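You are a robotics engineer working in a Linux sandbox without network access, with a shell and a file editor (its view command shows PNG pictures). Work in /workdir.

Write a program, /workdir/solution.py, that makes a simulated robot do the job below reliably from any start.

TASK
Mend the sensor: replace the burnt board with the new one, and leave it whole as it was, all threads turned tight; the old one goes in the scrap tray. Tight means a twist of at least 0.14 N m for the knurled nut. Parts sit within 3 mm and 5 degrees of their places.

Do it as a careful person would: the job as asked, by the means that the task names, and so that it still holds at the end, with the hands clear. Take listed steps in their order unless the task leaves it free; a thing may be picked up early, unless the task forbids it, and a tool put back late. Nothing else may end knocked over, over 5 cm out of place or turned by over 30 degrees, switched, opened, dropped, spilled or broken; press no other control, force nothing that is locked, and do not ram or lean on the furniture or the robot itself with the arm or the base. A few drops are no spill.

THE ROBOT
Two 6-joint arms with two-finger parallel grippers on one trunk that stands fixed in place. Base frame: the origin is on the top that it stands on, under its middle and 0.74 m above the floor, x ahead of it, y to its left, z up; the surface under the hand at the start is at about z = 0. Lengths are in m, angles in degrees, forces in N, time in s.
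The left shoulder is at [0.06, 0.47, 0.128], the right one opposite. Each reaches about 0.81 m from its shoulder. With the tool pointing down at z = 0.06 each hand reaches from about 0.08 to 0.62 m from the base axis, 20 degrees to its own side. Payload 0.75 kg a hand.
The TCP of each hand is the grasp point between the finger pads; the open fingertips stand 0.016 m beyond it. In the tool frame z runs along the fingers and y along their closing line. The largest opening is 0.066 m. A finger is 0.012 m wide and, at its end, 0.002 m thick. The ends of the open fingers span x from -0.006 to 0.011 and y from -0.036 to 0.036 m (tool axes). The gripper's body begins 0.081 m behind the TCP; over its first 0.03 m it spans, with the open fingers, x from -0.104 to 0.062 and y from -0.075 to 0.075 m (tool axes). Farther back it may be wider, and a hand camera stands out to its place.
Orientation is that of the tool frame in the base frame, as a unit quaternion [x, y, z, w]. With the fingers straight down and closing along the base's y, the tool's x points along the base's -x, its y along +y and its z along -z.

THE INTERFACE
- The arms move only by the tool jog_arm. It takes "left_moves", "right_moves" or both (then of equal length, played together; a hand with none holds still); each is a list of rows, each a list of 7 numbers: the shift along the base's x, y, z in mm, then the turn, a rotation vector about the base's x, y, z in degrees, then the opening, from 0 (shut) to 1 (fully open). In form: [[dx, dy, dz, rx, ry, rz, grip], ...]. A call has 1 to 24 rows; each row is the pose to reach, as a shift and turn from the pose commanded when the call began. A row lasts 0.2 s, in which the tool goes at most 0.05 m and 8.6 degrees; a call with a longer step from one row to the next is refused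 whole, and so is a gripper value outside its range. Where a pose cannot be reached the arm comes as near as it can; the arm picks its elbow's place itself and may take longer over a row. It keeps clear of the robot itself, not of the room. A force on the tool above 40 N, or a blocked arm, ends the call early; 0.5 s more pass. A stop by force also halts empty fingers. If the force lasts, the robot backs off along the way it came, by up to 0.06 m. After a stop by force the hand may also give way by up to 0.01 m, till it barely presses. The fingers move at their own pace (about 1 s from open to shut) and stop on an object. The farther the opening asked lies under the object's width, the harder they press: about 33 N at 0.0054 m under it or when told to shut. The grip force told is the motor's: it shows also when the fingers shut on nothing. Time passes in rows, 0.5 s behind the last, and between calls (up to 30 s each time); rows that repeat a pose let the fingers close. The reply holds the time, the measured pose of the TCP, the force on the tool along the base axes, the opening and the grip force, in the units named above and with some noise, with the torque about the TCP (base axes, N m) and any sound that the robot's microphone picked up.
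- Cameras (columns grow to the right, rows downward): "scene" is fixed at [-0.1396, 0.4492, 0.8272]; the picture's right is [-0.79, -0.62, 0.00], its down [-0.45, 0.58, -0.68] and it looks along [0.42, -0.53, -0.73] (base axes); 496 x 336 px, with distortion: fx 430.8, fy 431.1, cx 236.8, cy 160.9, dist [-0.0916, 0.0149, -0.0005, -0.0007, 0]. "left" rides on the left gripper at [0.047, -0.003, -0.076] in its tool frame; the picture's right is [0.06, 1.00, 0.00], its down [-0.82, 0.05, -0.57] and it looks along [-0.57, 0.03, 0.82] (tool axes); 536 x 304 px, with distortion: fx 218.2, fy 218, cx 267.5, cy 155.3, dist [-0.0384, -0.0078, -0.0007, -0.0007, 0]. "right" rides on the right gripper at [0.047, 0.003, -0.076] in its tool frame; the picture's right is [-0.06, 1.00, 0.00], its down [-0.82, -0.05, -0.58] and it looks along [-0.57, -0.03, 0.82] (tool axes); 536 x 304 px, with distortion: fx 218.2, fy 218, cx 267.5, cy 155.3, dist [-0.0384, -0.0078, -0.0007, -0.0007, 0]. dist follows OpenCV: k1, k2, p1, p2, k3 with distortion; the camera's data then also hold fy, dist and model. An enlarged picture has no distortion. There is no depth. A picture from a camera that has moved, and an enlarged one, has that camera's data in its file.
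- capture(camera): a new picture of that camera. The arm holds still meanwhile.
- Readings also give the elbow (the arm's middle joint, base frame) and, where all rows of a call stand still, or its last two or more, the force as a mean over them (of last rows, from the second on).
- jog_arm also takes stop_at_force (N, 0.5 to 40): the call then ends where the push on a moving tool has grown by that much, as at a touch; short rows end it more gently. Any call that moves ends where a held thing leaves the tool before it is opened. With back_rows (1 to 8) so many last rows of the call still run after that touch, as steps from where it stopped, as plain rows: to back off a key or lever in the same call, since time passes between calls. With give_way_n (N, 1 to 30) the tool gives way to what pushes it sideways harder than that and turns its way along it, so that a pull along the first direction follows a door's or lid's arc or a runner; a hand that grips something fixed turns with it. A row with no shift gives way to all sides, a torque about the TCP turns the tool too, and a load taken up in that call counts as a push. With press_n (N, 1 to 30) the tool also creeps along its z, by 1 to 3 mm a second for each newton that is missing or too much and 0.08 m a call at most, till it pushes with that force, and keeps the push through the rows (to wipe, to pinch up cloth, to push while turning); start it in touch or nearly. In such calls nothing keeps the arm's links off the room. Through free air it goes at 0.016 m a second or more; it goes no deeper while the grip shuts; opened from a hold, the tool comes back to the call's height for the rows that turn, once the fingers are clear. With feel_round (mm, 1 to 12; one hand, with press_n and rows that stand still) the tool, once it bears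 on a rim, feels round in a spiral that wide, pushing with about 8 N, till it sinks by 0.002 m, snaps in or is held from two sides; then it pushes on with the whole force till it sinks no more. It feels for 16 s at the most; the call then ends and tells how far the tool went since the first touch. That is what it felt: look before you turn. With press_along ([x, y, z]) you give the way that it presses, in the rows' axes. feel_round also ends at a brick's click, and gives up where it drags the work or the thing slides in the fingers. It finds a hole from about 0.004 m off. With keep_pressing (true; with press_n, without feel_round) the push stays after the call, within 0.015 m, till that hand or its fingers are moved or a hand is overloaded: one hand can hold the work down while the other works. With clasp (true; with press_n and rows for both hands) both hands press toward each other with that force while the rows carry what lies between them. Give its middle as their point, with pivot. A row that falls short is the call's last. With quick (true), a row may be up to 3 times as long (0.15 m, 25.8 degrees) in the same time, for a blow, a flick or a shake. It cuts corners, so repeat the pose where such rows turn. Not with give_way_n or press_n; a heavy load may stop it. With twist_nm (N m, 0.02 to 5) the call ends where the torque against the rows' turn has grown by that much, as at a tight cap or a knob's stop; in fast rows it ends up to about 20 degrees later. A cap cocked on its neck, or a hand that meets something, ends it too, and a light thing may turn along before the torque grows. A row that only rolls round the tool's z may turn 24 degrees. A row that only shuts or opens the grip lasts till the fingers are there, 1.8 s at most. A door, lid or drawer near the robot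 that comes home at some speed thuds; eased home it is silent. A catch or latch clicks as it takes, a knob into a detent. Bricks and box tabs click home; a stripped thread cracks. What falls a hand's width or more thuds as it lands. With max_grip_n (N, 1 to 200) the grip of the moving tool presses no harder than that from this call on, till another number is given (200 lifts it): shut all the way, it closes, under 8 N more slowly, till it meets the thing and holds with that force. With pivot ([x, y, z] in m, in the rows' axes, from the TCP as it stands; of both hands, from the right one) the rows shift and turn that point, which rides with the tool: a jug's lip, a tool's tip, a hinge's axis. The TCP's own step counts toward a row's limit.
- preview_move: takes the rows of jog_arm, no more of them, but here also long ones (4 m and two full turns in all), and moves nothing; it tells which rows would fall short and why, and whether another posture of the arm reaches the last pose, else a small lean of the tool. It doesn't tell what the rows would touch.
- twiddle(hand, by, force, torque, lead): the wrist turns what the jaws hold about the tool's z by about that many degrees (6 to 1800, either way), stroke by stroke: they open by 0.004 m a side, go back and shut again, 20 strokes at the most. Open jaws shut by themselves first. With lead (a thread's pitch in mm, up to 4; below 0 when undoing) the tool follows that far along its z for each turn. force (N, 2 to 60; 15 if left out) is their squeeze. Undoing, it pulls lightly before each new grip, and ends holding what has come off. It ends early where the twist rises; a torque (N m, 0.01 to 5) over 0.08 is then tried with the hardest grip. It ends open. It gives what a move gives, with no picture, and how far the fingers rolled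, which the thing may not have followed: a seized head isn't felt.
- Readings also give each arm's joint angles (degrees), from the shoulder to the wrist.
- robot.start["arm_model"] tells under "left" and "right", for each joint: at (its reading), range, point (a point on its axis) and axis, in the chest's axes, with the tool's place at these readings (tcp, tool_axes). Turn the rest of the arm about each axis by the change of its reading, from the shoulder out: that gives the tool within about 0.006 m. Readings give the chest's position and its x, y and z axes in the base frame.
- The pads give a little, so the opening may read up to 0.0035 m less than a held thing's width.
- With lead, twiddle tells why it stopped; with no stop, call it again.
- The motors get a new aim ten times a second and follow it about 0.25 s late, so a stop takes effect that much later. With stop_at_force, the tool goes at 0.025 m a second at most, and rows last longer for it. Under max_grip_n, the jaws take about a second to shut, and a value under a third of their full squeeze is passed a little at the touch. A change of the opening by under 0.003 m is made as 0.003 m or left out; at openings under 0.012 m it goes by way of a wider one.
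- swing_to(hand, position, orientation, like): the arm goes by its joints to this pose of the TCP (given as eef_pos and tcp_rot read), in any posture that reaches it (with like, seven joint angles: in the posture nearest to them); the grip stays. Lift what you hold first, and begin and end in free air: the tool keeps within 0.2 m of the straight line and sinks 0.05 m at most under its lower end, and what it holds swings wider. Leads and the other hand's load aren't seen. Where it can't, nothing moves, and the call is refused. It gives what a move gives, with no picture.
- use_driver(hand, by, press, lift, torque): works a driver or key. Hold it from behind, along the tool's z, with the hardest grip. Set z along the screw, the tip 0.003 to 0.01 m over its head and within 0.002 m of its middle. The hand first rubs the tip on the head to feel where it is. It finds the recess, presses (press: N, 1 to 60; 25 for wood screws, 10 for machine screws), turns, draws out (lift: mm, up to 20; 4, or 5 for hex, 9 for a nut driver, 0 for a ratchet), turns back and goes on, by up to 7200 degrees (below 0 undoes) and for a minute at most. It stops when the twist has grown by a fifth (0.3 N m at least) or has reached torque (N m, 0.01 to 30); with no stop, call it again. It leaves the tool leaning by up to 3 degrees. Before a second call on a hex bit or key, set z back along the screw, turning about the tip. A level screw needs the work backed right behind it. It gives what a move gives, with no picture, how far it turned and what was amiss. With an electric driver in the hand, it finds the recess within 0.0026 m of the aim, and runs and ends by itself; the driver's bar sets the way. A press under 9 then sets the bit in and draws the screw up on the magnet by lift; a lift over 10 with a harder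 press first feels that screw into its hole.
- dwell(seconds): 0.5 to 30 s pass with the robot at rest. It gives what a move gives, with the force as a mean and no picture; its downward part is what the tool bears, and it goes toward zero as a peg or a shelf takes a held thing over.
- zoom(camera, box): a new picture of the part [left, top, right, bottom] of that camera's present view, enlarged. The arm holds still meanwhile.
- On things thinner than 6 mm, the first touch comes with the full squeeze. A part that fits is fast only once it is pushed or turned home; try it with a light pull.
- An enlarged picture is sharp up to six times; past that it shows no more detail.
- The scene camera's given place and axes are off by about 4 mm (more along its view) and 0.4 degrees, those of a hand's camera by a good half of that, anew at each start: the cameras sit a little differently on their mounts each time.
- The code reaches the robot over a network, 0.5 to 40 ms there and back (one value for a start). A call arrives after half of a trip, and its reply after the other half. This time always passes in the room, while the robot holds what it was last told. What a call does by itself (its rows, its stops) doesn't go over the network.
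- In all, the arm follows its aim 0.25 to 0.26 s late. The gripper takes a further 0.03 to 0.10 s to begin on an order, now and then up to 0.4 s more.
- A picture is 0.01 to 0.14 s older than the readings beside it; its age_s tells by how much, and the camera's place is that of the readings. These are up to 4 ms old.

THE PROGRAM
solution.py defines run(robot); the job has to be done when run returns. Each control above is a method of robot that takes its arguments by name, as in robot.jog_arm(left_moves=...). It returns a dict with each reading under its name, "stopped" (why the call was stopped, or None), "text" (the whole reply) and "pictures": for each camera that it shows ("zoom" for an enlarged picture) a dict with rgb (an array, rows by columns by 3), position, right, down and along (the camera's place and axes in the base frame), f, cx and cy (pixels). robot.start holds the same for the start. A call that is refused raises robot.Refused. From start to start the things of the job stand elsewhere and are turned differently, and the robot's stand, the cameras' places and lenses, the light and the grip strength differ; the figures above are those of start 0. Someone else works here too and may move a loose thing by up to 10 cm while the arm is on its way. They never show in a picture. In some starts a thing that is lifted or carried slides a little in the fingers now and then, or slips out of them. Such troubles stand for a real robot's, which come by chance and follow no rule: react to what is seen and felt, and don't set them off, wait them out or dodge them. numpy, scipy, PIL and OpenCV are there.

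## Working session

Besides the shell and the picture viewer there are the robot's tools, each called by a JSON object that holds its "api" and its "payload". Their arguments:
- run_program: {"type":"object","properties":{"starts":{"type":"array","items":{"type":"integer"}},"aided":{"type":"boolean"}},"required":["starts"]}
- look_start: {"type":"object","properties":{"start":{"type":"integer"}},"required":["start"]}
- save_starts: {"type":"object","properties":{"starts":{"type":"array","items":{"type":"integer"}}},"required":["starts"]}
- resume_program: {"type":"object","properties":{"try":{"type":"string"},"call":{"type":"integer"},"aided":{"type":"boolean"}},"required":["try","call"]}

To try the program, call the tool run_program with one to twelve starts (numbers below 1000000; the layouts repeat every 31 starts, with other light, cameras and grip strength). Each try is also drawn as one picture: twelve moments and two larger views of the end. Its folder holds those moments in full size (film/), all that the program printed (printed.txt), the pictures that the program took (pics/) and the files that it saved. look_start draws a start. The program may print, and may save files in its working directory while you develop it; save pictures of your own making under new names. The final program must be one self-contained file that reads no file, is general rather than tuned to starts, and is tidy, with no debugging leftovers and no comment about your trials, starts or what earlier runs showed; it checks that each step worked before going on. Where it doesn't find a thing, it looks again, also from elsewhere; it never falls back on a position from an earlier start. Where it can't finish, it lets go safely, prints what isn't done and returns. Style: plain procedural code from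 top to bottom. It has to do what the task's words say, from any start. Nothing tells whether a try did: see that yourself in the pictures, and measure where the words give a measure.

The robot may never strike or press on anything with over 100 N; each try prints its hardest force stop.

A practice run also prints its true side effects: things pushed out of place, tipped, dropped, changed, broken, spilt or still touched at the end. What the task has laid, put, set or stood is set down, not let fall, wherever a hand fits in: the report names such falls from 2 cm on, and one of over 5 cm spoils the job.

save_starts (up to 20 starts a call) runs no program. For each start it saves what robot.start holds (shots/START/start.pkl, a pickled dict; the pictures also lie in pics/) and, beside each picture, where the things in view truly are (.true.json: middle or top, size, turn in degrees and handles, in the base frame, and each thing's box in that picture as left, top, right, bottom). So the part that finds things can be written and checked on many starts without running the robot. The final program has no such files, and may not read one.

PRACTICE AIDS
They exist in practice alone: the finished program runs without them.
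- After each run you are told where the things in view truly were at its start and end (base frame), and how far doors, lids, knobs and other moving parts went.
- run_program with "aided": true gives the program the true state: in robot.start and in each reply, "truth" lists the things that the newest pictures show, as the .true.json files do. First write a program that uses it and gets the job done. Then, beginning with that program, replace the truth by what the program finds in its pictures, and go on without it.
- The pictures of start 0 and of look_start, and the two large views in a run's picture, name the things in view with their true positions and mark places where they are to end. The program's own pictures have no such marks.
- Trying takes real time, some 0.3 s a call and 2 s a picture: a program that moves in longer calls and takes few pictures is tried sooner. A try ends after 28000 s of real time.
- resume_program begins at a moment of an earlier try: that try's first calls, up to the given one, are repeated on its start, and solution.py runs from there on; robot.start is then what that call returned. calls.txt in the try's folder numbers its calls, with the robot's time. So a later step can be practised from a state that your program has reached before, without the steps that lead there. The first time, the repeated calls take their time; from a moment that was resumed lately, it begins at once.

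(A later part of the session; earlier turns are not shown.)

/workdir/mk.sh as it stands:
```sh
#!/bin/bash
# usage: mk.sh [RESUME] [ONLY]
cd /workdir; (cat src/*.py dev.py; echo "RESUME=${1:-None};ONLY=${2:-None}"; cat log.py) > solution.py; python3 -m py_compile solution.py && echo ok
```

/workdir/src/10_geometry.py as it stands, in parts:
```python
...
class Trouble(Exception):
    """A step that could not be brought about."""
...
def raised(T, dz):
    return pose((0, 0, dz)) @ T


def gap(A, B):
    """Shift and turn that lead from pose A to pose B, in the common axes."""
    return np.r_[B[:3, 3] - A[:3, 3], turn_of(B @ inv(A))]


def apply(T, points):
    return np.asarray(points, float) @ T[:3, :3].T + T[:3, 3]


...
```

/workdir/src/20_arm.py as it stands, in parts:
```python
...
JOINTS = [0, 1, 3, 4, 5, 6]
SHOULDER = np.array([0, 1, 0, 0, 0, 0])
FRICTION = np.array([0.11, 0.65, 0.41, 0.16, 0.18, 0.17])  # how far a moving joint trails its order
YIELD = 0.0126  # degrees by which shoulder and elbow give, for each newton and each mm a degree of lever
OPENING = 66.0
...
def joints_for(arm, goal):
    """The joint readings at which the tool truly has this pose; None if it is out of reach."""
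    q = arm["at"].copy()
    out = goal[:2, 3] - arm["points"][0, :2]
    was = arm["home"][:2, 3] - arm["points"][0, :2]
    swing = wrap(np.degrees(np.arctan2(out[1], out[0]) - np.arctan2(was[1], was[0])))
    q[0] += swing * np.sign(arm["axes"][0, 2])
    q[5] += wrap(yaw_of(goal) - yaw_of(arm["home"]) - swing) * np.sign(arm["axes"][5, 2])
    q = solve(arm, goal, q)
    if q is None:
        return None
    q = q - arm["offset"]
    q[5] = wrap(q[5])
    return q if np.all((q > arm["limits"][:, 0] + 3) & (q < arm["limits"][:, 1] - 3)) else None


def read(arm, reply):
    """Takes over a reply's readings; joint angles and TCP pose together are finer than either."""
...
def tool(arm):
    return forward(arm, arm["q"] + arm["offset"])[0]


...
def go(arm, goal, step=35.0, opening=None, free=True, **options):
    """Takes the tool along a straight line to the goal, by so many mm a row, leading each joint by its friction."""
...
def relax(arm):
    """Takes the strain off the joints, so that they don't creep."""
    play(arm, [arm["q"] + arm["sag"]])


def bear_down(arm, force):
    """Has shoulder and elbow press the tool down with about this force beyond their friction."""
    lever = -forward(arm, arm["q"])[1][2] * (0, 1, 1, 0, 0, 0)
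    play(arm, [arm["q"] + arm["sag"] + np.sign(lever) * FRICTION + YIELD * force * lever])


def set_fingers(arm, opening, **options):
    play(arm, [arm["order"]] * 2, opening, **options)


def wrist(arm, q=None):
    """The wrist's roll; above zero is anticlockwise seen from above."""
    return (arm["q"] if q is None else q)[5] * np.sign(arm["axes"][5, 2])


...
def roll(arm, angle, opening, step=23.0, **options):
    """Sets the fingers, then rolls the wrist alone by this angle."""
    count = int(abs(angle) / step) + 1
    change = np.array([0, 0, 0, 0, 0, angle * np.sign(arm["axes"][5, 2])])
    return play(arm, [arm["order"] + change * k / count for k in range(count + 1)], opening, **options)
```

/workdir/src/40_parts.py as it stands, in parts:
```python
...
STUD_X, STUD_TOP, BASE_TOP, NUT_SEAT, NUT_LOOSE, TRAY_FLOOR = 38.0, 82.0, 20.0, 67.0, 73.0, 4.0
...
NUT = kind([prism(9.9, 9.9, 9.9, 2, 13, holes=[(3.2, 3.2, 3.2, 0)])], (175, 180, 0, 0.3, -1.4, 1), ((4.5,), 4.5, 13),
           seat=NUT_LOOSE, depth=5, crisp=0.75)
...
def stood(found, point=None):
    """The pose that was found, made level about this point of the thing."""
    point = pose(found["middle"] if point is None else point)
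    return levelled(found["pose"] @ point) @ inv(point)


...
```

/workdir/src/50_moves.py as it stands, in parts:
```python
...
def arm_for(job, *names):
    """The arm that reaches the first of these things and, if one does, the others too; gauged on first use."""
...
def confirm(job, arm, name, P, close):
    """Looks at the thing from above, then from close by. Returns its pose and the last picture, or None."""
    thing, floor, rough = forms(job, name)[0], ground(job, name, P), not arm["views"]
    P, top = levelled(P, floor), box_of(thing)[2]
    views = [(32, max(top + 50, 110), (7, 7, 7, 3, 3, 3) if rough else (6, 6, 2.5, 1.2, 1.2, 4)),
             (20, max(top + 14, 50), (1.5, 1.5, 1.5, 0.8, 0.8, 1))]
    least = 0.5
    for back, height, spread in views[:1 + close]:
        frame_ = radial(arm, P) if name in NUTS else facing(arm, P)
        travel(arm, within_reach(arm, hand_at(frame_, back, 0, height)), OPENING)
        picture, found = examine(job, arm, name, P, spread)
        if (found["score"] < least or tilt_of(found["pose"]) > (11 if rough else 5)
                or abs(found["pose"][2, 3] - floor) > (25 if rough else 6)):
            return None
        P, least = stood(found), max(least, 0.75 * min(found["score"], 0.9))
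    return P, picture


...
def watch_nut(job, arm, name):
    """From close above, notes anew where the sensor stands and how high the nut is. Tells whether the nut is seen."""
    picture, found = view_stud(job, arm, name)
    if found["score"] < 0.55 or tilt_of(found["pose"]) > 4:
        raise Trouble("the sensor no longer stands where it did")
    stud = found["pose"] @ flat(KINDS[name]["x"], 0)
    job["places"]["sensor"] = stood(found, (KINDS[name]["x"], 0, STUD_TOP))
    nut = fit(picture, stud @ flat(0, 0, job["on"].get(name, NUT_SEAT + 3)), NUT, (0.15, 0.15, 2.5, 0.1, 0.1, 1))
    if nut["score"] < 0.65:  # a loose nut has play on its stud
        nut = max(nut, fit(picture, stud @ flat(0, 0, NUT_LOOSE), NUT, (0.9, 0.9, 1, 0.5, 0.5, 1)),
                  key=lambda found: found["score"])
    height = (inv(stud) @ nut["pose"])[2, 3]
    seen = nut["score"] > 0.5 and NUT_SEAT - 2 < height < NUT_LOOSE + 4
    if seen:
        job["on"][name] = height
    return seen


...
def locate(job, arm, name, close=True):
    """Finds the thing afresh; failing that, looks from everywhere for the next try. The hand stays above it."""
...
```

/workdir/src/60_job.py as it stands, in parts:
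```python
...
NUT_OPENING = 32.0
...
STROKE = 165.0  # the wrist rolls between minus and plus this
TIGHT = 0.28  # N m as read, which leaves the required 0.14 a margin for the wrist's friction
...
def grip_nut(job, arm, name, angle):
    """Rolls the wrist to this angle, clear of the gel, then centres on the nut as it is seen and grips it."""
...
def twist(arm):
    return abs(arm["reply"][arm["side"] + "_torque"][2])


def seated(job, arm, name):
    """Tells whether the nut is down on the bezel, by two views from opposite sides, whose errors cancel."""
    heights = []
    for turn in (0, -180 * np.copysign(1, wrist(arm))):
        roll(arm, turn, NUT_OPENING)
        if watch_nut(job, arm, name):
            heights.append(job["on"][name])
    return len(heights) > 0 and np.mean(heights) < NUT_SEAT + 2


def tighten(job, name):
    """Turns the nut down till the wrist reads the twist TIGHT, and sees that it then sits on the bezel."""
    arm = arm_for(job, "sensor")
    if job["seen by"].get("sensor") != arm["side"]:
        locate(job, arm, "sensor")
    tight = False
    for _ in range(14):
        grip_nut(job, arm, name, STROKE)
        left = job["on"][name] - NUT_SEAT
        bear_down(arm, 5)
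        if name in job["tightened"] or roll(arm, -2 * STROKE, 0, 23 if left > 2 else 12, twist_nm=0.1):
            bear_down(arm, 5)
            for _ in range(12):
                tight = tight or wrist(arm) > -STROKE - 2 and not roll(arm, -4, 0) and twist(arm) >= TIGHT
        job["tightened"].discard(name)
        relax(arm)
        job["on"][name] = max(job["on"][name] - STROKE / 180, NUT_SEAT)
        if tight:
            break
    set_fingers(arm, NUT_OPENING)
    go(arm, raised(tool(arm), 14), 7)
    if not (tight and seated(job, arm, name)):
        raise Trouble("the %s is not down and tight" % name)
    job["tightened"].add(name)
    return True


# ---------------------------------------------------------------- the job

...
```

```bash
cd /workdir && python3 - <<'E'
def sub(f,a,b):
    s=open(f).read();assert s.count(a)==1,(f,a,s.count(a));open(f,'w').write(s.replace(a,b))
sub('src/20_arm.py','''    return q if np.all((q > arm["limits"][:, 0] + 3) & (q < arm["limits"][:, 1] - 3)) else None''',
'''    return q if np.all((q > arm["limits"][:, 0] + MARGINS) & (q < arm["limits"][:, 1] - MARGINS)) else None''')
sub('src/20_arm.py','''SHOULDER = np.array([0, 1, 0, 0, 0, 0])
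''','''SHOULDER = np.array([0, 1, 0, 0, 0, 0])
MARGINS = np.array([3, 3, 22, 3, 4, 3])  # kept from the ends of the joints' ranges
''')
sub('src/50_moves.py','''    views = [(32, max(top + 50, 110), (7, 7, 7, 3, 3, 3) if rough else (6, 6, 2.5, 1.2, 1.2, 4)),
             (20, max(top + 14, 50), (1.5, 1.5, 1.5, 0.8, 0.8, 1))]
    least = 0.5
    for back, height, spread in views[:1 + close]:''','''    views = [(32, max(top + 50, 110), (7, 7, 7, 3, 3, 3) if rough else (6, 6, 2.5, 1.2, 1.2, 4), np.inf),
             (20, max(top + 14, 50), (1.5, 1.5, 1.5, 0.8, 0.8, 1), 4)]
    least = 0.5
    for back, height, spread, leeway in views[:1 + close]:''')
sub('src/50_moves.py','''                or abs(found["pose"][2, 3] - floor) > (25 if rough else 6)):''','''                or abs(found["pose"][2, 3] - floor) > (25 if rough else 6) or norm(gap(P, stood(found))[:2]) > leeway):''')
sub('src/50_moves.py','''    """From close above, notes anew where the sensor stands and how high the nut is. Tells whether the nut is seen."""''',
'''    """From close above, notes anew where the sensor stands and how high the nut is.
    If the nut is seen, returns the line of sight to the middle of its top."""''')
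sub('src/50_moves.py','''    seen = nut["score"] > 0.5 and NUT_SEAT - 2 < height < NUT_LOOSE + 4
    if seen:
        job["on"][name] = height
    return seen
''','''    if nut["score"] < 0.5 or not NUT_SEAT - 4 < height < NUT_LOOSE + 4:
        return None
    job["on"][name], eye = height, picture["pose"][:3, 3]
    return eye, apply(nut["pose"], (0, 0, NUT["top"])) - eye
''')
sub('src/60_job.py','''    """Tells whether the nut is down on the bezel, by two views from opposite sides, whose errors cancel."""
    heights = []
    for turn in (0, -180 * np.copysign(1, wrist(arm))):
        roll(arm, turn, NUT_OPENING)
        if watch_nut(job, arm, name):
            heights.append(job["on"][name])
    return len(heights) > 0 and np.mean(heights) < NUT_SEAT + 2
''','''    """Tells whether the nut is down on the bezel, by where lines of sight from two sides cross."""
    lines, way = [], -np.copysign(1, wrist(arm))
    for turn in (0, 180, -120, 60):
        if len(lines) < 2:
            roll(arm, way * turn, NUT_OPENING)
            lines += filter(None, [watch_nut(job, arm, name)])
    if len(lines) < 2:
        return False
    (eye, sight), (other_eye, other_sight) = lines
    share = np.linalg.lstsq(np.c_[sight, -other_sight], other_eye - eye, rcond=None)[0][0]
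    job["on"][name] = eye[2] + share * sight[2] - NUT["top"]
    return job["on"][name] < NUT_SEAT + 3
''')
s=open('src/60_job.py').read()
a=s.index('def tighten(');b=s.index('# ---------------------------------------------------------------- the job')
s=s[:a]+'''def twist_home(arm):
    """Turns on by small steps. Tells whether the twist has reached TIGHT with the nut still fully in the fingers."""
    bear_down(arm, 5)
    for _ in range(12):
        if wrist(arm) < -STROKE - 2 or roll(arm, -4, 0) or arm["width"] < 2 * NUT["half"][1] - 4.5:
            return False
        if twist(arm) >= TIGHT:
            return True
    return False


def tighten(job, name):
    """Turns the nut down till it proves tight in two grips running, and sees that it then sits on the bezel."""
    arm = arm_for(job, "sensor")
    if job["seen by"].get("sensor") != arm["side"]:
        locate(job, arm, "sensor")
    for _ in range(16):
        grip_nut(job, arm, name, STROKE)
        was_tight = name in job["tightened"]
        job["tightened"].discard(name)
        if not was_tight:
            bear_down(arm, 5)
        if was_tight or roll(arm, -2 * STROKE, 0, 23 if job["on"][name] > NUT_SEAT + 2.5 else 12, twist_nm=0.1):
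            if twist_home(arm):
                job["tightened"].add(name)
        relax(arm)
        job["on"][name] = max(job["on"][name] - (STROKE - wrist(arm)) / 360, NUT_SEAT)
        if was_tight and name in job["tightened"]:
            set_fingers(arm, NUT_OPENING)
            go(arm, raised(tool(arm), 14), 7)
            if seated(job, arm, name):
                return True
            break
    raise Trouble("the %s is not down and tight" % name)


'''+s[b:]
open('src/60_job.py','w').write(s)
E
grep -h -A4 "roll -330.*stopped" runs/035_*/log.txt | grep "roll -330" | cut -c1-130;  grep -h -B4 "roll -330.*stopped" runs/035_*/log.txt | grep "watch" | cut -c1-50
```

```text
[720 821]   roll -330 wr-49 sl0.2 (162.1 -1.7 90.1) F(-0.6 -3.0 -0.9) Tz-0.13 w17.5 stopped in row 20 (right hand): the torque gre
[852 981]   roll -330 wr-85 sl-0.0 (132.6 -72.9 88.7) F(0.0 -1.0 0.4) Tz-0.13 w17.5 stopped in row 23 (right hand): the torque gre
[776 922]   roll -330 wr-29 sl-0.1 (179.1 106.2 92.0) F(1.5 -3.2 2.1) Tz-0.10 w17.5 stopped in row 19 (left hand): the torque grew
[953 1132]   roll -330 wr-72 sl-0.0 (131.5 47.7 91.9) F(0.7 0.7 -0.1) Tz-0.08 w17.5 stopped in row 22 (left hand): the torque grew
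[708 838]   roll -330 wr-69 sl0.0 (146.1 -9.8 92.2) F(1.1 1.8 0.6) Tz-0.18 w18.7 stopped in row 22 (right hand): the torque grew b
[834 1004]   roll -330 wr-47 sl-0.0 (129.4 -83.9 89.7) F(-0.2 1.1 1.6) Tz-0.11 w18.7 stopped in row 20 (right hand): the torque gr
[695 819]   roll -330 wr-52 sl-0.0 (155.7 -124.6 91.4) F(-0.9 -0.1 0.6) Tz-0.10 w17.5 stopped in row 12 (right hand): the torque g
[833 991]   roll -330 wr-52 sl-0.0 (105.8 -180.5 90.7) F(-1.6 -1.2 -0.1) Tz-0.15 w17.5 stopped in row 20 (right hand): the torque 
[897 1048]   roll -330 wr156 sl0.0 (158.2 -120.2 91.4) F(1.1 7.2 -0.3) Tz-0.14 w16.3 stopped in row 3 (right hand): the torque gre
[743 871]   roll -330 wr-38 sl0.0 (337.2 131.4 89.8) F(-1.2 2.7 -2.3) Tz-0.13 w17.5 stopped in row 19 (left hand): the torque grew
[875 1033]   roll -330 wr-51 sl0.1 (356.1 59.6 90.2) F(1.6 -0.8 4.2) Tz-0.18 w17.5 stopped in row 12 (left hand): the torque grew 
[841 967]   roll -330 wr-50 sl0.1 (364.1 90.9 91.0) F(0.9 -1.8 4.7) Tz-0.03 w17.6 stopped in row 20 (left hand): the torque grew b
[984 1138]   roll -330 wr-56 sl-0.0 (347.3 16.6 90.9) F(0.1 -0.7 1.6) Tz-0.15 w17.6 stopped in row 21 (left hand): the torque grew
[714 844]   roll -330 wr-62 sl-0.0 (192.3 -18.3 88.4) F(-0.7 -0.1 0.1) Tz-0.16 w17.4 stopped in row 21 (right hand): the torque gr
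[842 1006]   roll -330 wr-61 sl-0.2 (132.1 -64.8 88.7) F(-0.3 0.8 -0.8) Tz-0.22 w18.7 stopped in row 21 (right hand): the torque g
[727 910]   roll -330 wr-46 sl-0.1 (175.1 163.2 90.8) F(1.5 -0.5 0.3) Tz-0.07 w18.7 stopped in row 21 (left hand): the torque grew
[845 1074]   roll -330 wr-59 sl0.0 (116.4 114.2 90.4) F(-0.4 -1.0 1.4) Tz-0.28 w17.5 stopped in row 21 (left hand): the torque gre
[716 813]  watch near nut True 68.7 (148.2 -36.0 0
[847 972]  watch far nut True 67.3 (147.9 -38.1 0.
[772 912]  watch near nut True 68.5 (156.8 73.9 1.
[946 1122]  watch far nut True 67.1 (153.8 75.7 1.
[699 827]  watch near nut True 68.5 (137.6 -46.5 1
[829 995]  watch far nut True 67.5 (138.1 -47.4 0.
[688 810]  watch near nut True 69.5 (132.4 -151.1 
[827 980]  watch far nut True 68.5 (130.7 -151.4 -
[887 1039]  watch near nut True 69.2 (131.7 -151.6
[739 862]  watch near nut True 67.8 (346.3 94.7 0.
[872 1027]  watch far nut True 69.7 (346.4 94.8 -1
[834 957]  watch near nut True 67.5 (358.1 51.3 1.
[980 1130]  watch far nut True 67.6 (354.9 50.8 1.
[710 834]  watch near nut True 67.4 (161.2 -40.3 0
[838 997]  watch far nut True 67.3 (161.4 -42.3 0.
[723 899]  watch near nut True 68.8 (146.7 137.8 0
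[841 1066]  watch far nut True 67.8 (144.8 139.3 0
```

```bash
cd /workdir && sed -i 's/NUT_SEAT + 2.5 else 12/NUT_SEAT + 3 else 12/' src/60_job.py && ./mk.sh None None
```

```text
ok
```

{"api": "run_program", "payload": {"starts": [7,8,10,15,18,19,21,24,27,28,30,1], "aided": true}}

```text
start 7: the program ran to its end; ended at 1242 s after 1089 calls; force stops 0; side effects: none; picture: runs/036_start7/film.png
truly, at the start (base frame, m): sensor base middle [0.329, 0.032, 0.041], turned -89.0 degrees; board middle [0.318, 0.279, 0.008], turned -88.0 degrees; lamp frame middle [0.329, 0.032, 0.036], turned -89.0 degrees; acrylic window middle [0.329, 0.032, 0.047], turned -89.0 degrees; gel carrier middle [0.329, 0.032, 0.06], turned -89.0 degrees; sensor bezel middle [0.329, 0.032, 0.063], turned -89.0 degrees; knurled nut middle [0.329, 0.07, 0.073], turned -89.0 degrees; knurled nut middle [0.33, -0.006, 0.073], turned -89.0 degrees; burnt board middle [0.329, 0.032, 0.028], turned -89.0 degrees; scrap top [0.286, -0.228, 0.004], turned -104.0 degrees; touch sensor leaflet middle [0.557, 0.004, 0.133], turned -76.0 degrees; scrap tray middle [0.286, -0.228, 0.013], turned -104.0 degrees; backdrop cloth middle [0.324, 0.458, 0.02], its own corners [[0.223, 0.533, 0.005], [0.269, 0.437, 0.001], [0.374, 0.367, 0.001], [0.364, 0.578, 0.001]], 28% lying open
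truly, at the end (base frame, m): sensor base middle [0.324, 0.027, 0.041], turned -92.0 degrees; board middle [0.323, 0.028, 0.027], turned -92.0 degrees; lamp frame middle [0.324, 0.026, 0.036], turned -92.0 degrees; acrylic window middle [0.324, 0.026, 0.047], turned -92.0 degrees; gel carrier middle [0.323, 0.027, 0.06], turned -92.0 degrees; sensor bezel middle [0.324, 0.027, 0.063], turned -92.0 degrees; knurled nut middle [0.325, 0.065, 0.073], turned -172.0 degrees; knurled nut middle [0.323, -0.011, 0.073], turned 161.0 degrees; burnt board middle [0.288, -0.227, 0.012], turned -105.0 degrees; scrap top [0.286, -0.228, 0.004], turned -104.0 degrees; scrap tray middle [0.286, -0.228, 0.013], turned -104.0 degrees
Trying again: the bezel slipped from the fingers
The sensor is mended, both nuts are tight and the burnt board is in the scrap tray.

start 8: the program ran to its end; ended at 1172 s after 1056 calls; force stops 0; side effects: none; picture: runs/036_start8/film.png
truly, at the start (base frame, m): sensor base middle [0.156, 0.015, 0.041], turned -130.0 degrees; board middle [0.332, 0.251, 0.008], turned -107.0 degrees; lamp frame middle [0.156, 0.015, 0.036], turned -130.0 degrees; acrylic window middle [0.156, 0.015, 0.047], turned -130.0 degrees; gel carrier middle [0.156, 0.015, 0.06], turned -130.0 degrees; sensor bezel middle [0.156, 0.015, 0.063], turned -130.0 degrees; knurled nut middle [0.18, 0.044, 0.073], turned -130.0 degrees; knurled nut middle [0.131, -0.014, 0.073], turned -130.0 degrees; burnt board middle [0.156, 0.015, 0.028], turned -130.0 degrees; scrap top [0.299, -0.201, 0.004], turned -113.0 degrees; scrap tray middle [0.299, -0.201, 0.013], turned -113.0 degrees; touch sensor leaflet middle [0.53, 0.041, 0.133], turned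 -97.0 degrees
truly, at the end (base frame, m): sensor base middle [0.156, 0.015, 0.041], turned -129.0 degrees; board middle [0.156, 0.015, 0.027], turned -130.0 degrees; lamp frame middle [0.157, 0.015, 0.036], turned -130.0 degrees; acrylic window middle [0.156, 0.016, 0.047], turned -130.0 degrees; gel carrier middle [0.157, 0.015, 0.06], turned -130.0 degrees; sensor bezel middle [0.157, 0.015, 0.063], turned -130.0 degrees; knurled nut middle [0.18, 0.044, 0.073], turned 119.0 degrees; knurled nut middle [0.132, -0.014, 0.073], turned 120.0 degrees; burnt board middle [0.302, -0.202, 0.012], turned -113.0 degrees; scrap top [0.302, -0.202, 0.004], turned -113.0 degrees; backdrop cloth middle [0.324, 0.508, 0.02], its own corners [[0.223, 0.583, 0.005], [0.269, 0.487, 0.001], [0.374, 0.417, 0.001], [0.364, 0.628, 0.001]], 28% lying open; scrap tray middle [0.302, -0.202, 0.013], turned -113.0 degrees
Trying again: the far nut does not go onto the studs
The sensor is mended, both nuts are tight and the burnt board is in the scrap tray.

start 10: the program ran to its end; ended at 1149 s after 1011 calls; force stops 0; side effects: none; picture: runs/036_start10/film.png
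truly, at the start (base frame, m): sensor base middle [0.149, -0.041, 0.041], turned -134.0 degrees; board middle [0.291, 0.3, 0.008], turned -92.0 degrees; lamp frame middle [0.149, -0.041, 0.036], turned -134.0 degrees; acrylic window middle [0.149, -0.041, 0.047], turned -134.0 degrees; gel carrier middle [0.149, -0.041, 0.06], turned -134.0 degrees; sensor bezel middle [0.149, -0.041, 0.063], turned -134.0 degrees; knurled nut middle [0.176, -0.014, 0.073], turned -134.0 degrees; knurled nut middle [0.123, -0.069, 0.073], turned -134.0 degrees; burnt board middle [0.149, -0.041, 0.028], turned -134.0 degrees; scrap top [0.282, -0.213, 0.004], turned -100.0 degrees; touch sensor leaflet middle [0.529, 0.148, 0.133], turned -100.0 degrees; scrap tray middle [0.282, -0.213, 0.013], turned -100.0 degrees
truly, at the end (base frame, m): sensor base middle [0.149, -0.042, 0.041], turned -134.0 degrees; board middle [0.149, -0.042, 0.027], turned -133.0 degrees; gel carrier middle [0.149, -0.042, 0.06], turned -134.0 degrees; sensor bezel middle [0.149, -0.043, 0.063], turned -134.0 degrees; knurled nut middle [0.175, -0.015, 0.073], turned 145.0 degrees; burnt board middle [0.282, -0.212, 0.012], turned -99.0 degrees; scrap top [0.282, -0.213, 0.004], turned -100.0 degrees; backdrop cloth middle [0.324, 0.508, 0.02], its own corners [[0.223, 0.583, 0.005], [0.269, 0.487, 0.001], [0.374, 0.417, 0.001], [0.364, 0.628, 0.001]], 28% lying open; scrap tray middle [0.282, -0.213, 0.013], turned -100.0 degrees
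The sensor is mended, both nuts are tight and the burnt board is in the scrap tray.

start 15: the program ran to its end; ended at 1289 s after 1139 calls; force stops 0; side effects: none; picture: runs/036_start15/film.png
truly, at the start (base frame, m): sensor base middle [0.296, 0.03, 0.041], turned -59.0 degrees; board middle [0.312, 0.327, 0.008], turned -97.0 degrees; lamp frame middle [0.296, 0.03, 0.036], turned -59.0 degrees; acrylic window middle [0.296, 0.03, 0.047], turned -59.0 degrees; gel carrier middle [0.296, 0.03, 0.06], turned -59.0 degrees; sensor bezel middle [0.296, 0.03, 0.063], turned -59.0 degrees; knurled nut middle [0.276, 0.062, 0.073], turned -59.0 degrees; knurled nut middle [0.315, -0.003, 0.073], turned -59.0 degrees; burnt board middle [0.296, 0.03, 0.028], turned -59.0 degrees; scrap top [0.303, -0.148, 0.004], turned -82.0 degrees; scrap tray middle [0.303, -0.148, 0.013], turned -82.0 degrees; touch sensor leaflet middle [0.539, 0.007, 0.133], turned -105.0 degrees; backdrop cloth middle [0.324, 0.508, 0.02], its own corners [[0.223, 0.583, 0.005], [0.269, 0.487, 0.001], [0.374, 0.417, 0.001], [0.364, 0.628, 0.001]], 28% lying open
truly, at the end (base frame, m): sensor base middle [0.299, 0.022, 0.041], turned -61.0 degrees; board middle [0.299, 0.022, 0.027], turned -61.0 degrees; lamp frame middle [0.298, 0.022, 0.036], turned -61.0 degrees; acrylic window middle [0.298, 0.021, 0.047], turned -61.0 degrees; gel carrier middle [0.299, 0.022, 0.06], turned -61.0 degrees; sensor bezel middle [0.299, 0.022, 0.063], turned -61.0 degrees; knurled nut middle [0.28, 0.055, 0.073], turned -127.0 degrees; knurled nut middle [0.317, -0.011, 0.073], turned -147.0 degrees; burnt board middle [0.304, -0.148, 0.012], turned -82.0 degrees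; scrap top [0.303, -0.148, 0.004], turned -82.0 degrees; backdrop cloth middle [0.324, 0.508, 0.02], its own corners [[0.223, 0.583, 0.005], [0.269, 0.487, 0.001], [0.374, 0.417, 0.001], [0.364, 0.628, 0.001]], 28% lying open; scrap tray middle [0.303, -0.148, 0.013], turned -82.0 degrees
The sensor is mended, both nuts are tight and the burnt board is in the scrap tray.

start 18: the program ran to its end; ended at 1123 s after 968 calls; force stops 0; side effects: none; picture: runs/036_start18/film.png
truly, at the start (base frame, m): sensor base middle [0.175, -0.043, 0.041], turned -134.0 degrees; board middle [0.332, 0.199, 0.008], turned -97.0 degrees; lamp frame middle [0.175, -0.043, 0.036], turned -134.0 degrees; acrylic window middle [0.175, -0.043, 0.047], turned -134.0 degrees; gel carrier middle [0.175, -0.043, 0.06], turned -134.0 degrees; sensor bezel middle [0.175, -0.043, 0.063], turned -134.0 degrees; knurled nut middle [0.201, -0.016, 0.073], turned -134.0 degrees; knurled nut middle [0.149, -0.071, 0.073], turned -134.0 degrees; burnt board middle [0.175, -0.043, 0.028], turned -134.0 degrees; scrap top [0.274, -0.241, 0.004], turned -80.0 degrees; touch sensor leaflet middle [0.563, -0.004, 0.133], turned -105.0 degrees; scrap tray middle [0.274, -0.241, 0.013], turned -80.0 degrees
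truly, at the end (base frame, m): sensor base middle [0.176, -0.046, 0.041], turned -133.0 degrees; board middle [0.176, -0.045, 0.027], turned -133.0 degrees; lamp frame middle [0.177, -0.045, 0.036], turned -133.0 degrees; acrylic window middle [0.177, -0.045, 0.047], turned -133.0 degrees; gel carrier middle [0.177, -0.045, 0.06], turned -133.0 degrees; sensor bezel middle [0.177, -0.045, 0.063], turned -133.0 degrees; knurled nut middle [0.202, -0.018, 0.073], turned 112.0 degrees; knurled nut middle [0.15, -0.073, 0.073], turned 99.0 degrees; burnt board middle [0.274, -0.237, 0.012], turned -80.0 degrees; scrap top [0.274, -0.241, 0.004], turned -80.0 degrees; backdrop cloth middle [0.324, 0.458, 0.02], its own corners [[0.223, 0.533, 0.005], [0.269, 0.437, 0.001], [0.374, 0.367, 0.001], [0.364, 0.578, 0.001]], 28% lying open; scrap tray middle [0.274, -0.241, 0.013], turned -80.0 degrees
The sensor is mended, both nuts are tight and the burnt board is in the scrap tray.

start 19: the program ran to its end; ended at 1084 s after 888 calls; force stops 0; side effects: none; picture: runs/036_start19/film.png
truly, at the start (base frame, m): sensor base middle [0.154, 0.129, 0.041], turned -127.0 degrees; board middle [0.327, 0.257, 0.008], turned -106.0 degrees; lamp frame middle [0.154, 0.129, 0.036], turned -127.0 degrees; acrylic window middle [0.154, 0.129, 0.047], turned -127.0 degrees; gel carrier middle [0.154, 0.129, 0.06], turned -127.0 degrees; sensor bezel middle [0.154, 0.129, 0.063], turned -127.0 degrees; knurled nut middle [0.176, 0.159, 0.073], turned -127.0 degrees; knurled nut middle [0.131, 0.098, 0.073], turned -127.0 degrees; burnt board middle [0.154, 0.129, 0.028], turned -127.0 degrees; scrap top [0.289, -0.174, 0.004], turned -90.0 degrees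; backdrop cloth middle [0.324, 0.508, 0.02], its own corners [[0.223, 0.583, 0.005], [0.269, 0.487, 0.001], [0.374, 0.417, 0.001], [0.364, 0.628, 0.001]], 28% lying open; touch sensor leaflet middle [0.541, 0.151, 0.133], turned -87.0 degrees; scrap tray middle [0.289, -0.174, 0.013], turned -90.0 degrees
truly, at the end (base frame, m): sensor base middle [0.153, 0.129, 0.041], turned -127.0 degrees; board middle [0.153, 0.129, 0.027], turned -127.0 degrees; lamp frame middle [0.153, 0.128, 0.036], turned -127.0 degrees; acrylic window middle [0.153, 0.128, 0.047], turned -127.0 degrees; gel carrier middle [0.153, 0.129, 0.06], turned -127.0 degrees; sensor bezel middle [0.153, 0.13, 0.063], turned -127.0 degrees; knurled nut middle [0.176, 0.16, 0.073], turned 123.0 degrees; knurled nut middle [0.13, 0.099, 0.073], turned 107.0 degrees; burnt board middle [0.289, -0.172, 0.012], turned -91.0 degrees; scrap top [0.289, -0.173, 0.004], turned -90.0 degrees; backdrop cloth middle [0.324, 0.508, 0.02], its own corners [[0.223, 0.583, 0.005], [0.269, 0.487, 0.001], [0.374, 0.417, 0.001], [0.364, 0.628, 0.001]], 28% lying open; scrap tray middle [0.289, -0.173, 0.013], turned -90.0 degrees; touch sensor leaflet middle [0.541, 0.151, 0.133], turned -87.0 degrees
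The sensor is mended, both nuts are tight and the burnt board is in the scrap tray.

start 21: the program ran to its end; ended at 1251 s after 1094 calls; force stops 0; side effects: none; picture: runs/036_start21/film.png
truly, at the start (base frame, m): sensor base middle [0.181, 0.034, 0.041], turned -140.0 degrees; board middle [0.333, 0.323, 0.008], turned -88.0 degrees; lamp frame middle [0.181, 0.034, 0.036], turned -140.0 degrees; acrylic window middle [0.181, 0.034, 0.047], turned -140.0 degrees; gel carrier middle [0.181, 0.034, 0.06], turned -140.0 degrees; sensor bezel middle [0.181, 0.034, 0.063], turned -140.0 degrees; knurled nut middle [0.21, 0.058, 0.073], turned -140.0 degrees; knurled nut middle [0.152, 0.009, 0.073], turned -140.0 degrees; burnt board middle [0.181, 0.034, 0.028], turned -140.0 degrees; scrap top [0.301, -0.14, 0.004], turned -93.0 degrees; scrap tray middle [0.301, -0.14, 0.013], turned -93.0 degrees; touch sensor leaflet middle [0.545, -0.027, 0.133], turned -76.0 degrees; backdrop cloth middle [0.324, 0.508, 0.02], its own corners [[0.223, 0.583, 0.005], [0.269, 0.487, 0.001], [0.374, 0.417, 0.001], [0.364, 0.628, 0.001]], 28% lying open
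truly, at the end (base frame, m): sensor base middle [0.18, 0.035, 0.041], turned -141.0 degrees; board middle [0.179, 0.034, 0.027], turned -141.0 degrees; lamp frame middle [0.18, 0.036, 0.036], turned -141.0 degrees; acrylic window middle [0.18, 0.035, 0.047], turned -141.0 degrees; gel carrier middle [0.179, 0.034, 0.06], turned -141.0 degrees; sensor bezel middle [0.179, 0.035, 0.063], turned -142.0 degrees; knurled nut middle [0.209, 0.059, 0.073], turned 95.0 degrees; knurled nut middle [0.15, 0.011, 0.073], turned 89.0 degrees; burnt board middle [0.302, -0.139, 0.012], turned -93.0 degrees; scrap top [0.301, -0.14, 0.004], turned -93.0 degrees; backdrop cloth middle [0.324, 0.508, 0.02], its own corners [[0.223, 0.583, 0.005], [0.269, 0.487, 0.001], [0.374, 0.417, 0.001], [0.364, 0.628, 0.001]], 28% lying open; scrap tray middle [0.301, -0.14, 0.013], turned -93.0 degrees
Trying again: the fingers did not get the gel carrier
Trying again: the gel carrier slipped from the fingers
The sensor is mended, both nuts are tight and the burnt board is in the scrap tray.

start 24: the program ran to its end; ended at 1122 s after 943 calls; force stops 0; side effects: none; picture: runs/036_start24/film.png
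truly, at the start (base frame, m): sensor base middle [0.16, 0.079, 0.041], turned -118.0 degrees; board middle [0.287, 0.242, 0.008], turned -98.0 degrees; lamp frame middle [0.16, 0.079, 0.036], turned -118.0 degrees; acrylic window middle [0.16, 0.079, 0.047], turned -118.0 degrees; gel carrier middle [0.16, 0.079, 0.06], turned -118.0 degrees; sensor bezel middle [0.16, 0.079, 0.063], turned -118.0 degrees; knurled nut middle [0.178, 0.113, 0.073], turned -118.0 degrees; knurled nut middle [0.142, 0.046, 0.073], turned -118.0 degrees; burnt board middle [0.16, 0.079, 0.028], turned -118.0 degrees; scrap top [0.319, -0.107, 0.004], turned -81.0 degrees; scrap tray middle [0.319, -0.107, 0.013], turned -81.0 degrees; touch sensor leaflet middle [0.552, 0.149, 0.133], turned -88.0 degrees; backdrop cloth middle [0.324, 0.508, 0.02], its own corners [[0.223, 0.583, 0.005], [0.269, 0.487, 0.001], [0.374, 0.417, 0.001], [0.364, 0.628, 0.001]], 28% lying open
truly, at the end (base frame, m): sensor base middle [0.158, 0.08, 0.041], turned -118.0 degrees; board middle [0.159, 0.079, 0.027], turned -119.0 degrees; lamp frame middle [0.158, 0.08, 0.036], turned -119.0 degrees; acrylic window middle [0.158, 0.08, 0.047], turned -118.0 degrees; gel carrier middle [0.158, 0.08, 0.06], turned -118.0 degrees; sensor bezel middle [0.158, 0.08, 0.063], turned -119.0 degrees; knurled nut middle [0.177, 0.114, 0.073], turned 127.0 degrees; knurled nut middle [0.14, 0.047, 0.073], turned 93.0 degrees; burnt board middle [0.318, -0.106, 0.012], turned -82.0 degrees; scrap top [0.319, -0.107, 0.004], turned -81.0 degrees; backdrop cloth middle [0.324, 0.508, 0.02], its own corners [[0.223, 0.583, 0.005], [0.269, 0.487, 0.001], [0.374, 0.417, 0.001], [0.364, 0.628, 0.001]], 28% lying open
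The sensor is mended, both nuts are tight and the burnt board is in the scrap tray.

start 27: the program ran to its end; ended at 1162 s after 1024 calls; force stops 0; side effects: none; picture: runs/036_start27/film.png
truly, at the start (base frame, m): sensor base middle [0.221, -0.011, 0.041], turned -112.0 degrees; board middle [0.314, 0.306, 0.008], turned -86.0 degrees; lamp frame middle [0.221, -0.011, 0.036], turned -112.0 degrees; acrylic window middle [0.221, -0.011, 0.047], turned -112.0 degrees; gel carrier middle [0.221, -0.011, 0.06], turned -112.0 degrees; sensor bezel middle [0.221, -0.011, 0.063], turned -112.0 degrees; knurled nut middle [0.235, 0.025, 0.073], turned -112.0 degrees; knurled nut middle [0.207, -0.046, 0.073], turned -112.0 degrees; burnt board middle [0.221, -0.011, 0.028], turned -112.0 degrees; scrap top [0.309, -0.195, 0.004], turned -68.0 degrees; touch sensor leaflet middle [0.525, -0.021, 0.133], turned -87.0 degrees; scrap tray middle [0.309, -0.195, 0.013], turned -68.0 degrees
truly, at the end (base frame, m): sensor base middle [0.221, -0.011, 0.041], turned -112.0 degrees; board middle [0.22, -0.012, 0.027], turned -111.0 degrees; lamp frame middle [0.22, -0.011, 0.036], turned -111.0 degrees; acrylic window middle [0.221, -0.012, 0.047], turned -112.0 degrees; gel carrier middle [0.221, -0.012, 0.06], turned -112.0 degrees; sensor bezel middle [0.22, -0.011, 0.063], turned -112.0 degrees; knurled nut middle [0.235, 0.024, 0.073], turned 144.0 degrees; knurled nut middle [0.207, -0.046, 0.073], turned -178.0 degrees; burnt board middle [0.309, -0.195, 0.012], turned -69.0 degrees; scrap top [0.309, -0.195, 0.004], turned -68.0 degrees; backdrop cloth middle [0.324, 0.508, 0.02], its own corners [[0.223, 0.583, 0.005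], [0.269, 0.487, 0.001], [0.374, 0.417, 0.001], [0.364, 0.628, 0.001]], 28% lying open; scrap tray middle [0.309, -0.195, 0.013], turned -68.0 degrees
Trying again: the burnt board slipped from the fingers
The sensor is mended, both nuts are tight and the burnt board is in the scrap tray.

start 28: the program ran to its end; ended at 1110 s after 957 calls; force stops 0; side effects: none; picture: runs/036_start28/film.png
truly, at the start (base frame, m): sensor base middle [0.205, 0.095, 0.041], turned -107.0 degrees; board middle [0.336, 0.293, 0.008], turned -100.0 degrees; lamp frame middle [0.205, 0.095, 0.036], turned -107.0 degrees; acrylic window middle [0.205, 0.095, 0.047], turned -107.0 degrees; gel carrier middle [0.205, 0.095, 0.06], turned -107.0 degrees; sensor bezel middle [0.205, 0.095, 0.063], turned -107.0 degrees; knurled nut middle [0.216, 0.131, 0.073], turned -107.0 degrees; knurled nut middle [0.194, 0.059, 0.073], turned -107.0 degrees; burnt board middle [0.205, 0.095, 0.028], turned -107.0 degrees; scrap top [0.317, -0.2, 0.004], turned -75.0 degrees; scrap tray middle [0.317, -0.2, 0.013], turned -75.0 degrees; touch sensor leaflet middle [0.561, 0.012, 0.133], turned -105.0 degrees; backdrop cloth middle [0.324, 0.508, 0.02], its own corners [[0.223, 0.583, 0.005], [0.269, 0.487, 0.001], [0.374, 0.417, 0.001], [0.364, 0.628, 0.001]], 28% lying open
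truly, at the end (base frame, m): sensor base middle [0.203, 0.095, 0.041], turned -108.0 degrees; board middle [0.203, 0.095, 0.027], turned -108.0 degrees; lamp frame middle [0.202, 0.096, 0.036], turned -109.0 degrees; acrylic window middle [0.203, 0.096, 0.047], turned -109.0 degrees; gel carrier middle [0.203, 0.095, 0.06], turned -109.0 degrees; sensor bezel middle [0.203, 0.094, 0.063], turned -109.0 degrees; knurled nut middle [0.215, 0.131, 0.073], turned 139.0 degrees; knurled nut middle [0.191, 0.059, 0.073], turned 156.0 degrees; burnt board middle [0.316, -0.2, 0.012], turned -74.0 degrees; scrap top [0.317, -0.2, 0.004], turned -75.0 degrees; backdrop cloth middle [0.324, 0.508, 0.02], its own corners [[0.223, 0.583, 0.005], [0.269, 0.487, 0.001], [0.374, 0.417, 0.001], [0.364, 0.628, 0.001]], 28% lying open; scrap tray middle [0.317, -0.2, 0.013], turned -75.0 degrees
Trying again: the window slipped from the fingers
The sensor is mended, both nuts are tight and the burnt board is in the scrap tray.

start 30: the program ran to its end; ended at 1100 s after 983 calls; force stops 0; side effects: none; picture: runs/036_start30/film.png
truly, at the start (base frame, m): sensor base middle [0.238, 0.003, 0.041], turned -83.0 degrees; board middle [0.291, 0.3, 0.008], turned -87.0 degrees; lamp frame middle [0.238, 0.003, 0.036], turned -83.0 degrees; acrylic window middle [0.238, 0.003, 0.047], turned -83.0 degrees; gel carrier middle [0.238, 0.003, 0.06], turned -83.0 degrees; sensor bezel middle [0.238, 0.003, 0.063], turned -83.0 degrees; knurled nut middle [0.233, 0.04, 0.073], turned -83.0 degrees; knurled nut middle [0.243, -0.035, 0.073], turned -83.0 degrees; burnt board middle [0.238, 0.003, 0.028], turned -83.0 degrees; scrap top [0.333, -0.228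, 0.004], turned -83.0 degrees; scrap tray middle [0.333, -0.228, 0.013], turned -83.0 degrees; touch sensor leaflet middle [0.542, 0.011, 0.133], turned -100.0 degrees
truly, at the end (base frame, m): sensor base middle [0.237, 0.003, 0.041], turned -83.0 degrees; board middle [0.238, 0.002, 0.027], turned -82.0 degrees; lamp frame middle [0.237, 0.002, 0.036], turned -83.0 degrees; acrylic window middle [0.237, 0.002, 0.047], turned -82.0 degrees; gel carrier middle [0.237, 0.002, 0.06], turned -82.0 degrees; sensor bezel middle [0.237, 0.002, 0.063], turned -83.0 degrees; knurled nut middle [0.232, 0.041, 0.073], turned -164.0 degrees; knurled nut middle [0.242, -0.035, 0.073], turned -135.0 degrees; burnt board middle [0.333, -0.229, 0.012], turned -83.0 degrees; scrap top [0.333, -0.228, 0.004], turned -83.0 degrees; backdrop cloth middle [0.324, 0.508, 0.02], its own corners [[0.223, 0.583, 0.005], [0.269, 0.487, 0.001], [0.374, 0.417, 0.001], [0.364, 0.628, 0.001]], 28% lying open; scrap tray middle [0.333, -0.228, 0.013], turned -83.0 degrees
The sensor is mended, both nuts are tight and the burnt board is in the scrap tray.

start 1: the program ran to its end; ended at 1147 s after 1046 calls; force stops 0; side effects: none; picture: runs/036_start1/film.png
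truly, at the start (base frame, m): sensor base middle [0.231, 0.063, 0.041], turned -71.0 degrees; board middle [0.298, 0.328, 0.008], turned -87.0 degrees; lamp frame middle [0.231, 0.063, 0.036], turned -71.0 degrees; acrylic window middle [0.231, 0.063, 0.047], turned -71.0 degrees; gel carrier middle [0.231, 0.063, 0.06], turned -71.0 degrees; sensor bezel middle [0.231, 0.063, 0.063], turned -71.0 degrees; knurled nut middle [0.218, 0.099, 0.073], turned -71.0 degrees; knurled nut middle [0.243, 0.027, 0.073], turned -71.0 degrees; burnt board middle [0.231, 0.063, 0.028], turned -71.0 degrees; scrap top [0.286, -0.178, 0.004], turned -111.0 degrees; scrap tray middle [0.286, -0.178, 0.013], turned -111.0 degrees; touch sensor leaflet middle [0.563, -0.038, 0.133], turned -81.0 degrees; backdrop cloth middle [0.324, 0.508, 0.02], its own corners [[0.223, 0.583, 0.005], [0.269, 0.487, 0.001], [0.374, 0.417, 0.001], [0.364, 0.628, 0.001]], 28% lying open
truly, at the end (base frame, m): sensor base middle [0.23, 0.063, 0.041], turned -71.0 degrees; board middle [0.23, 0.063, 0.027], turned -71.0 degrees; lamp frame middle [0.23, 0.063, 0.036], turned -71.0 degrees; acrylic window middle [0.23, 0.062, 0.047], turned -71.0 degrees; gel carrier middle [0.23, 0.062, 0.06], turned -71.0 degrees; sensor bezel middle [0.23, 0.062, 0.063], turned -71.0 degrees; knurled nut middle [0.218, 0.099, 0.073], turned -137.0 degrees; knurled nut middle [0.243, 0.027, 0.073], turned -137.0 degrees; burnt board middle [0.287, -0.176, 0.012], turned -111.0 degrees; scrap top [0.286, -0.177, 0.004], turned -111.0 degrees; backdrop cloth middle [0.324, 0.508, 0.02], its own corners [[0.223, 0.583, 0.005], [0.269, 0.487, 0.001], [0.374, 0.417, 0.001], [0.364, 0.628, 0.001]], 28% lying open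; scrap tray middle [0.286, -0.177, 0.013], turned -111.0 degrees
The sensor is mended, both nuts are tight and the burnt board is in the scrap tray.
```

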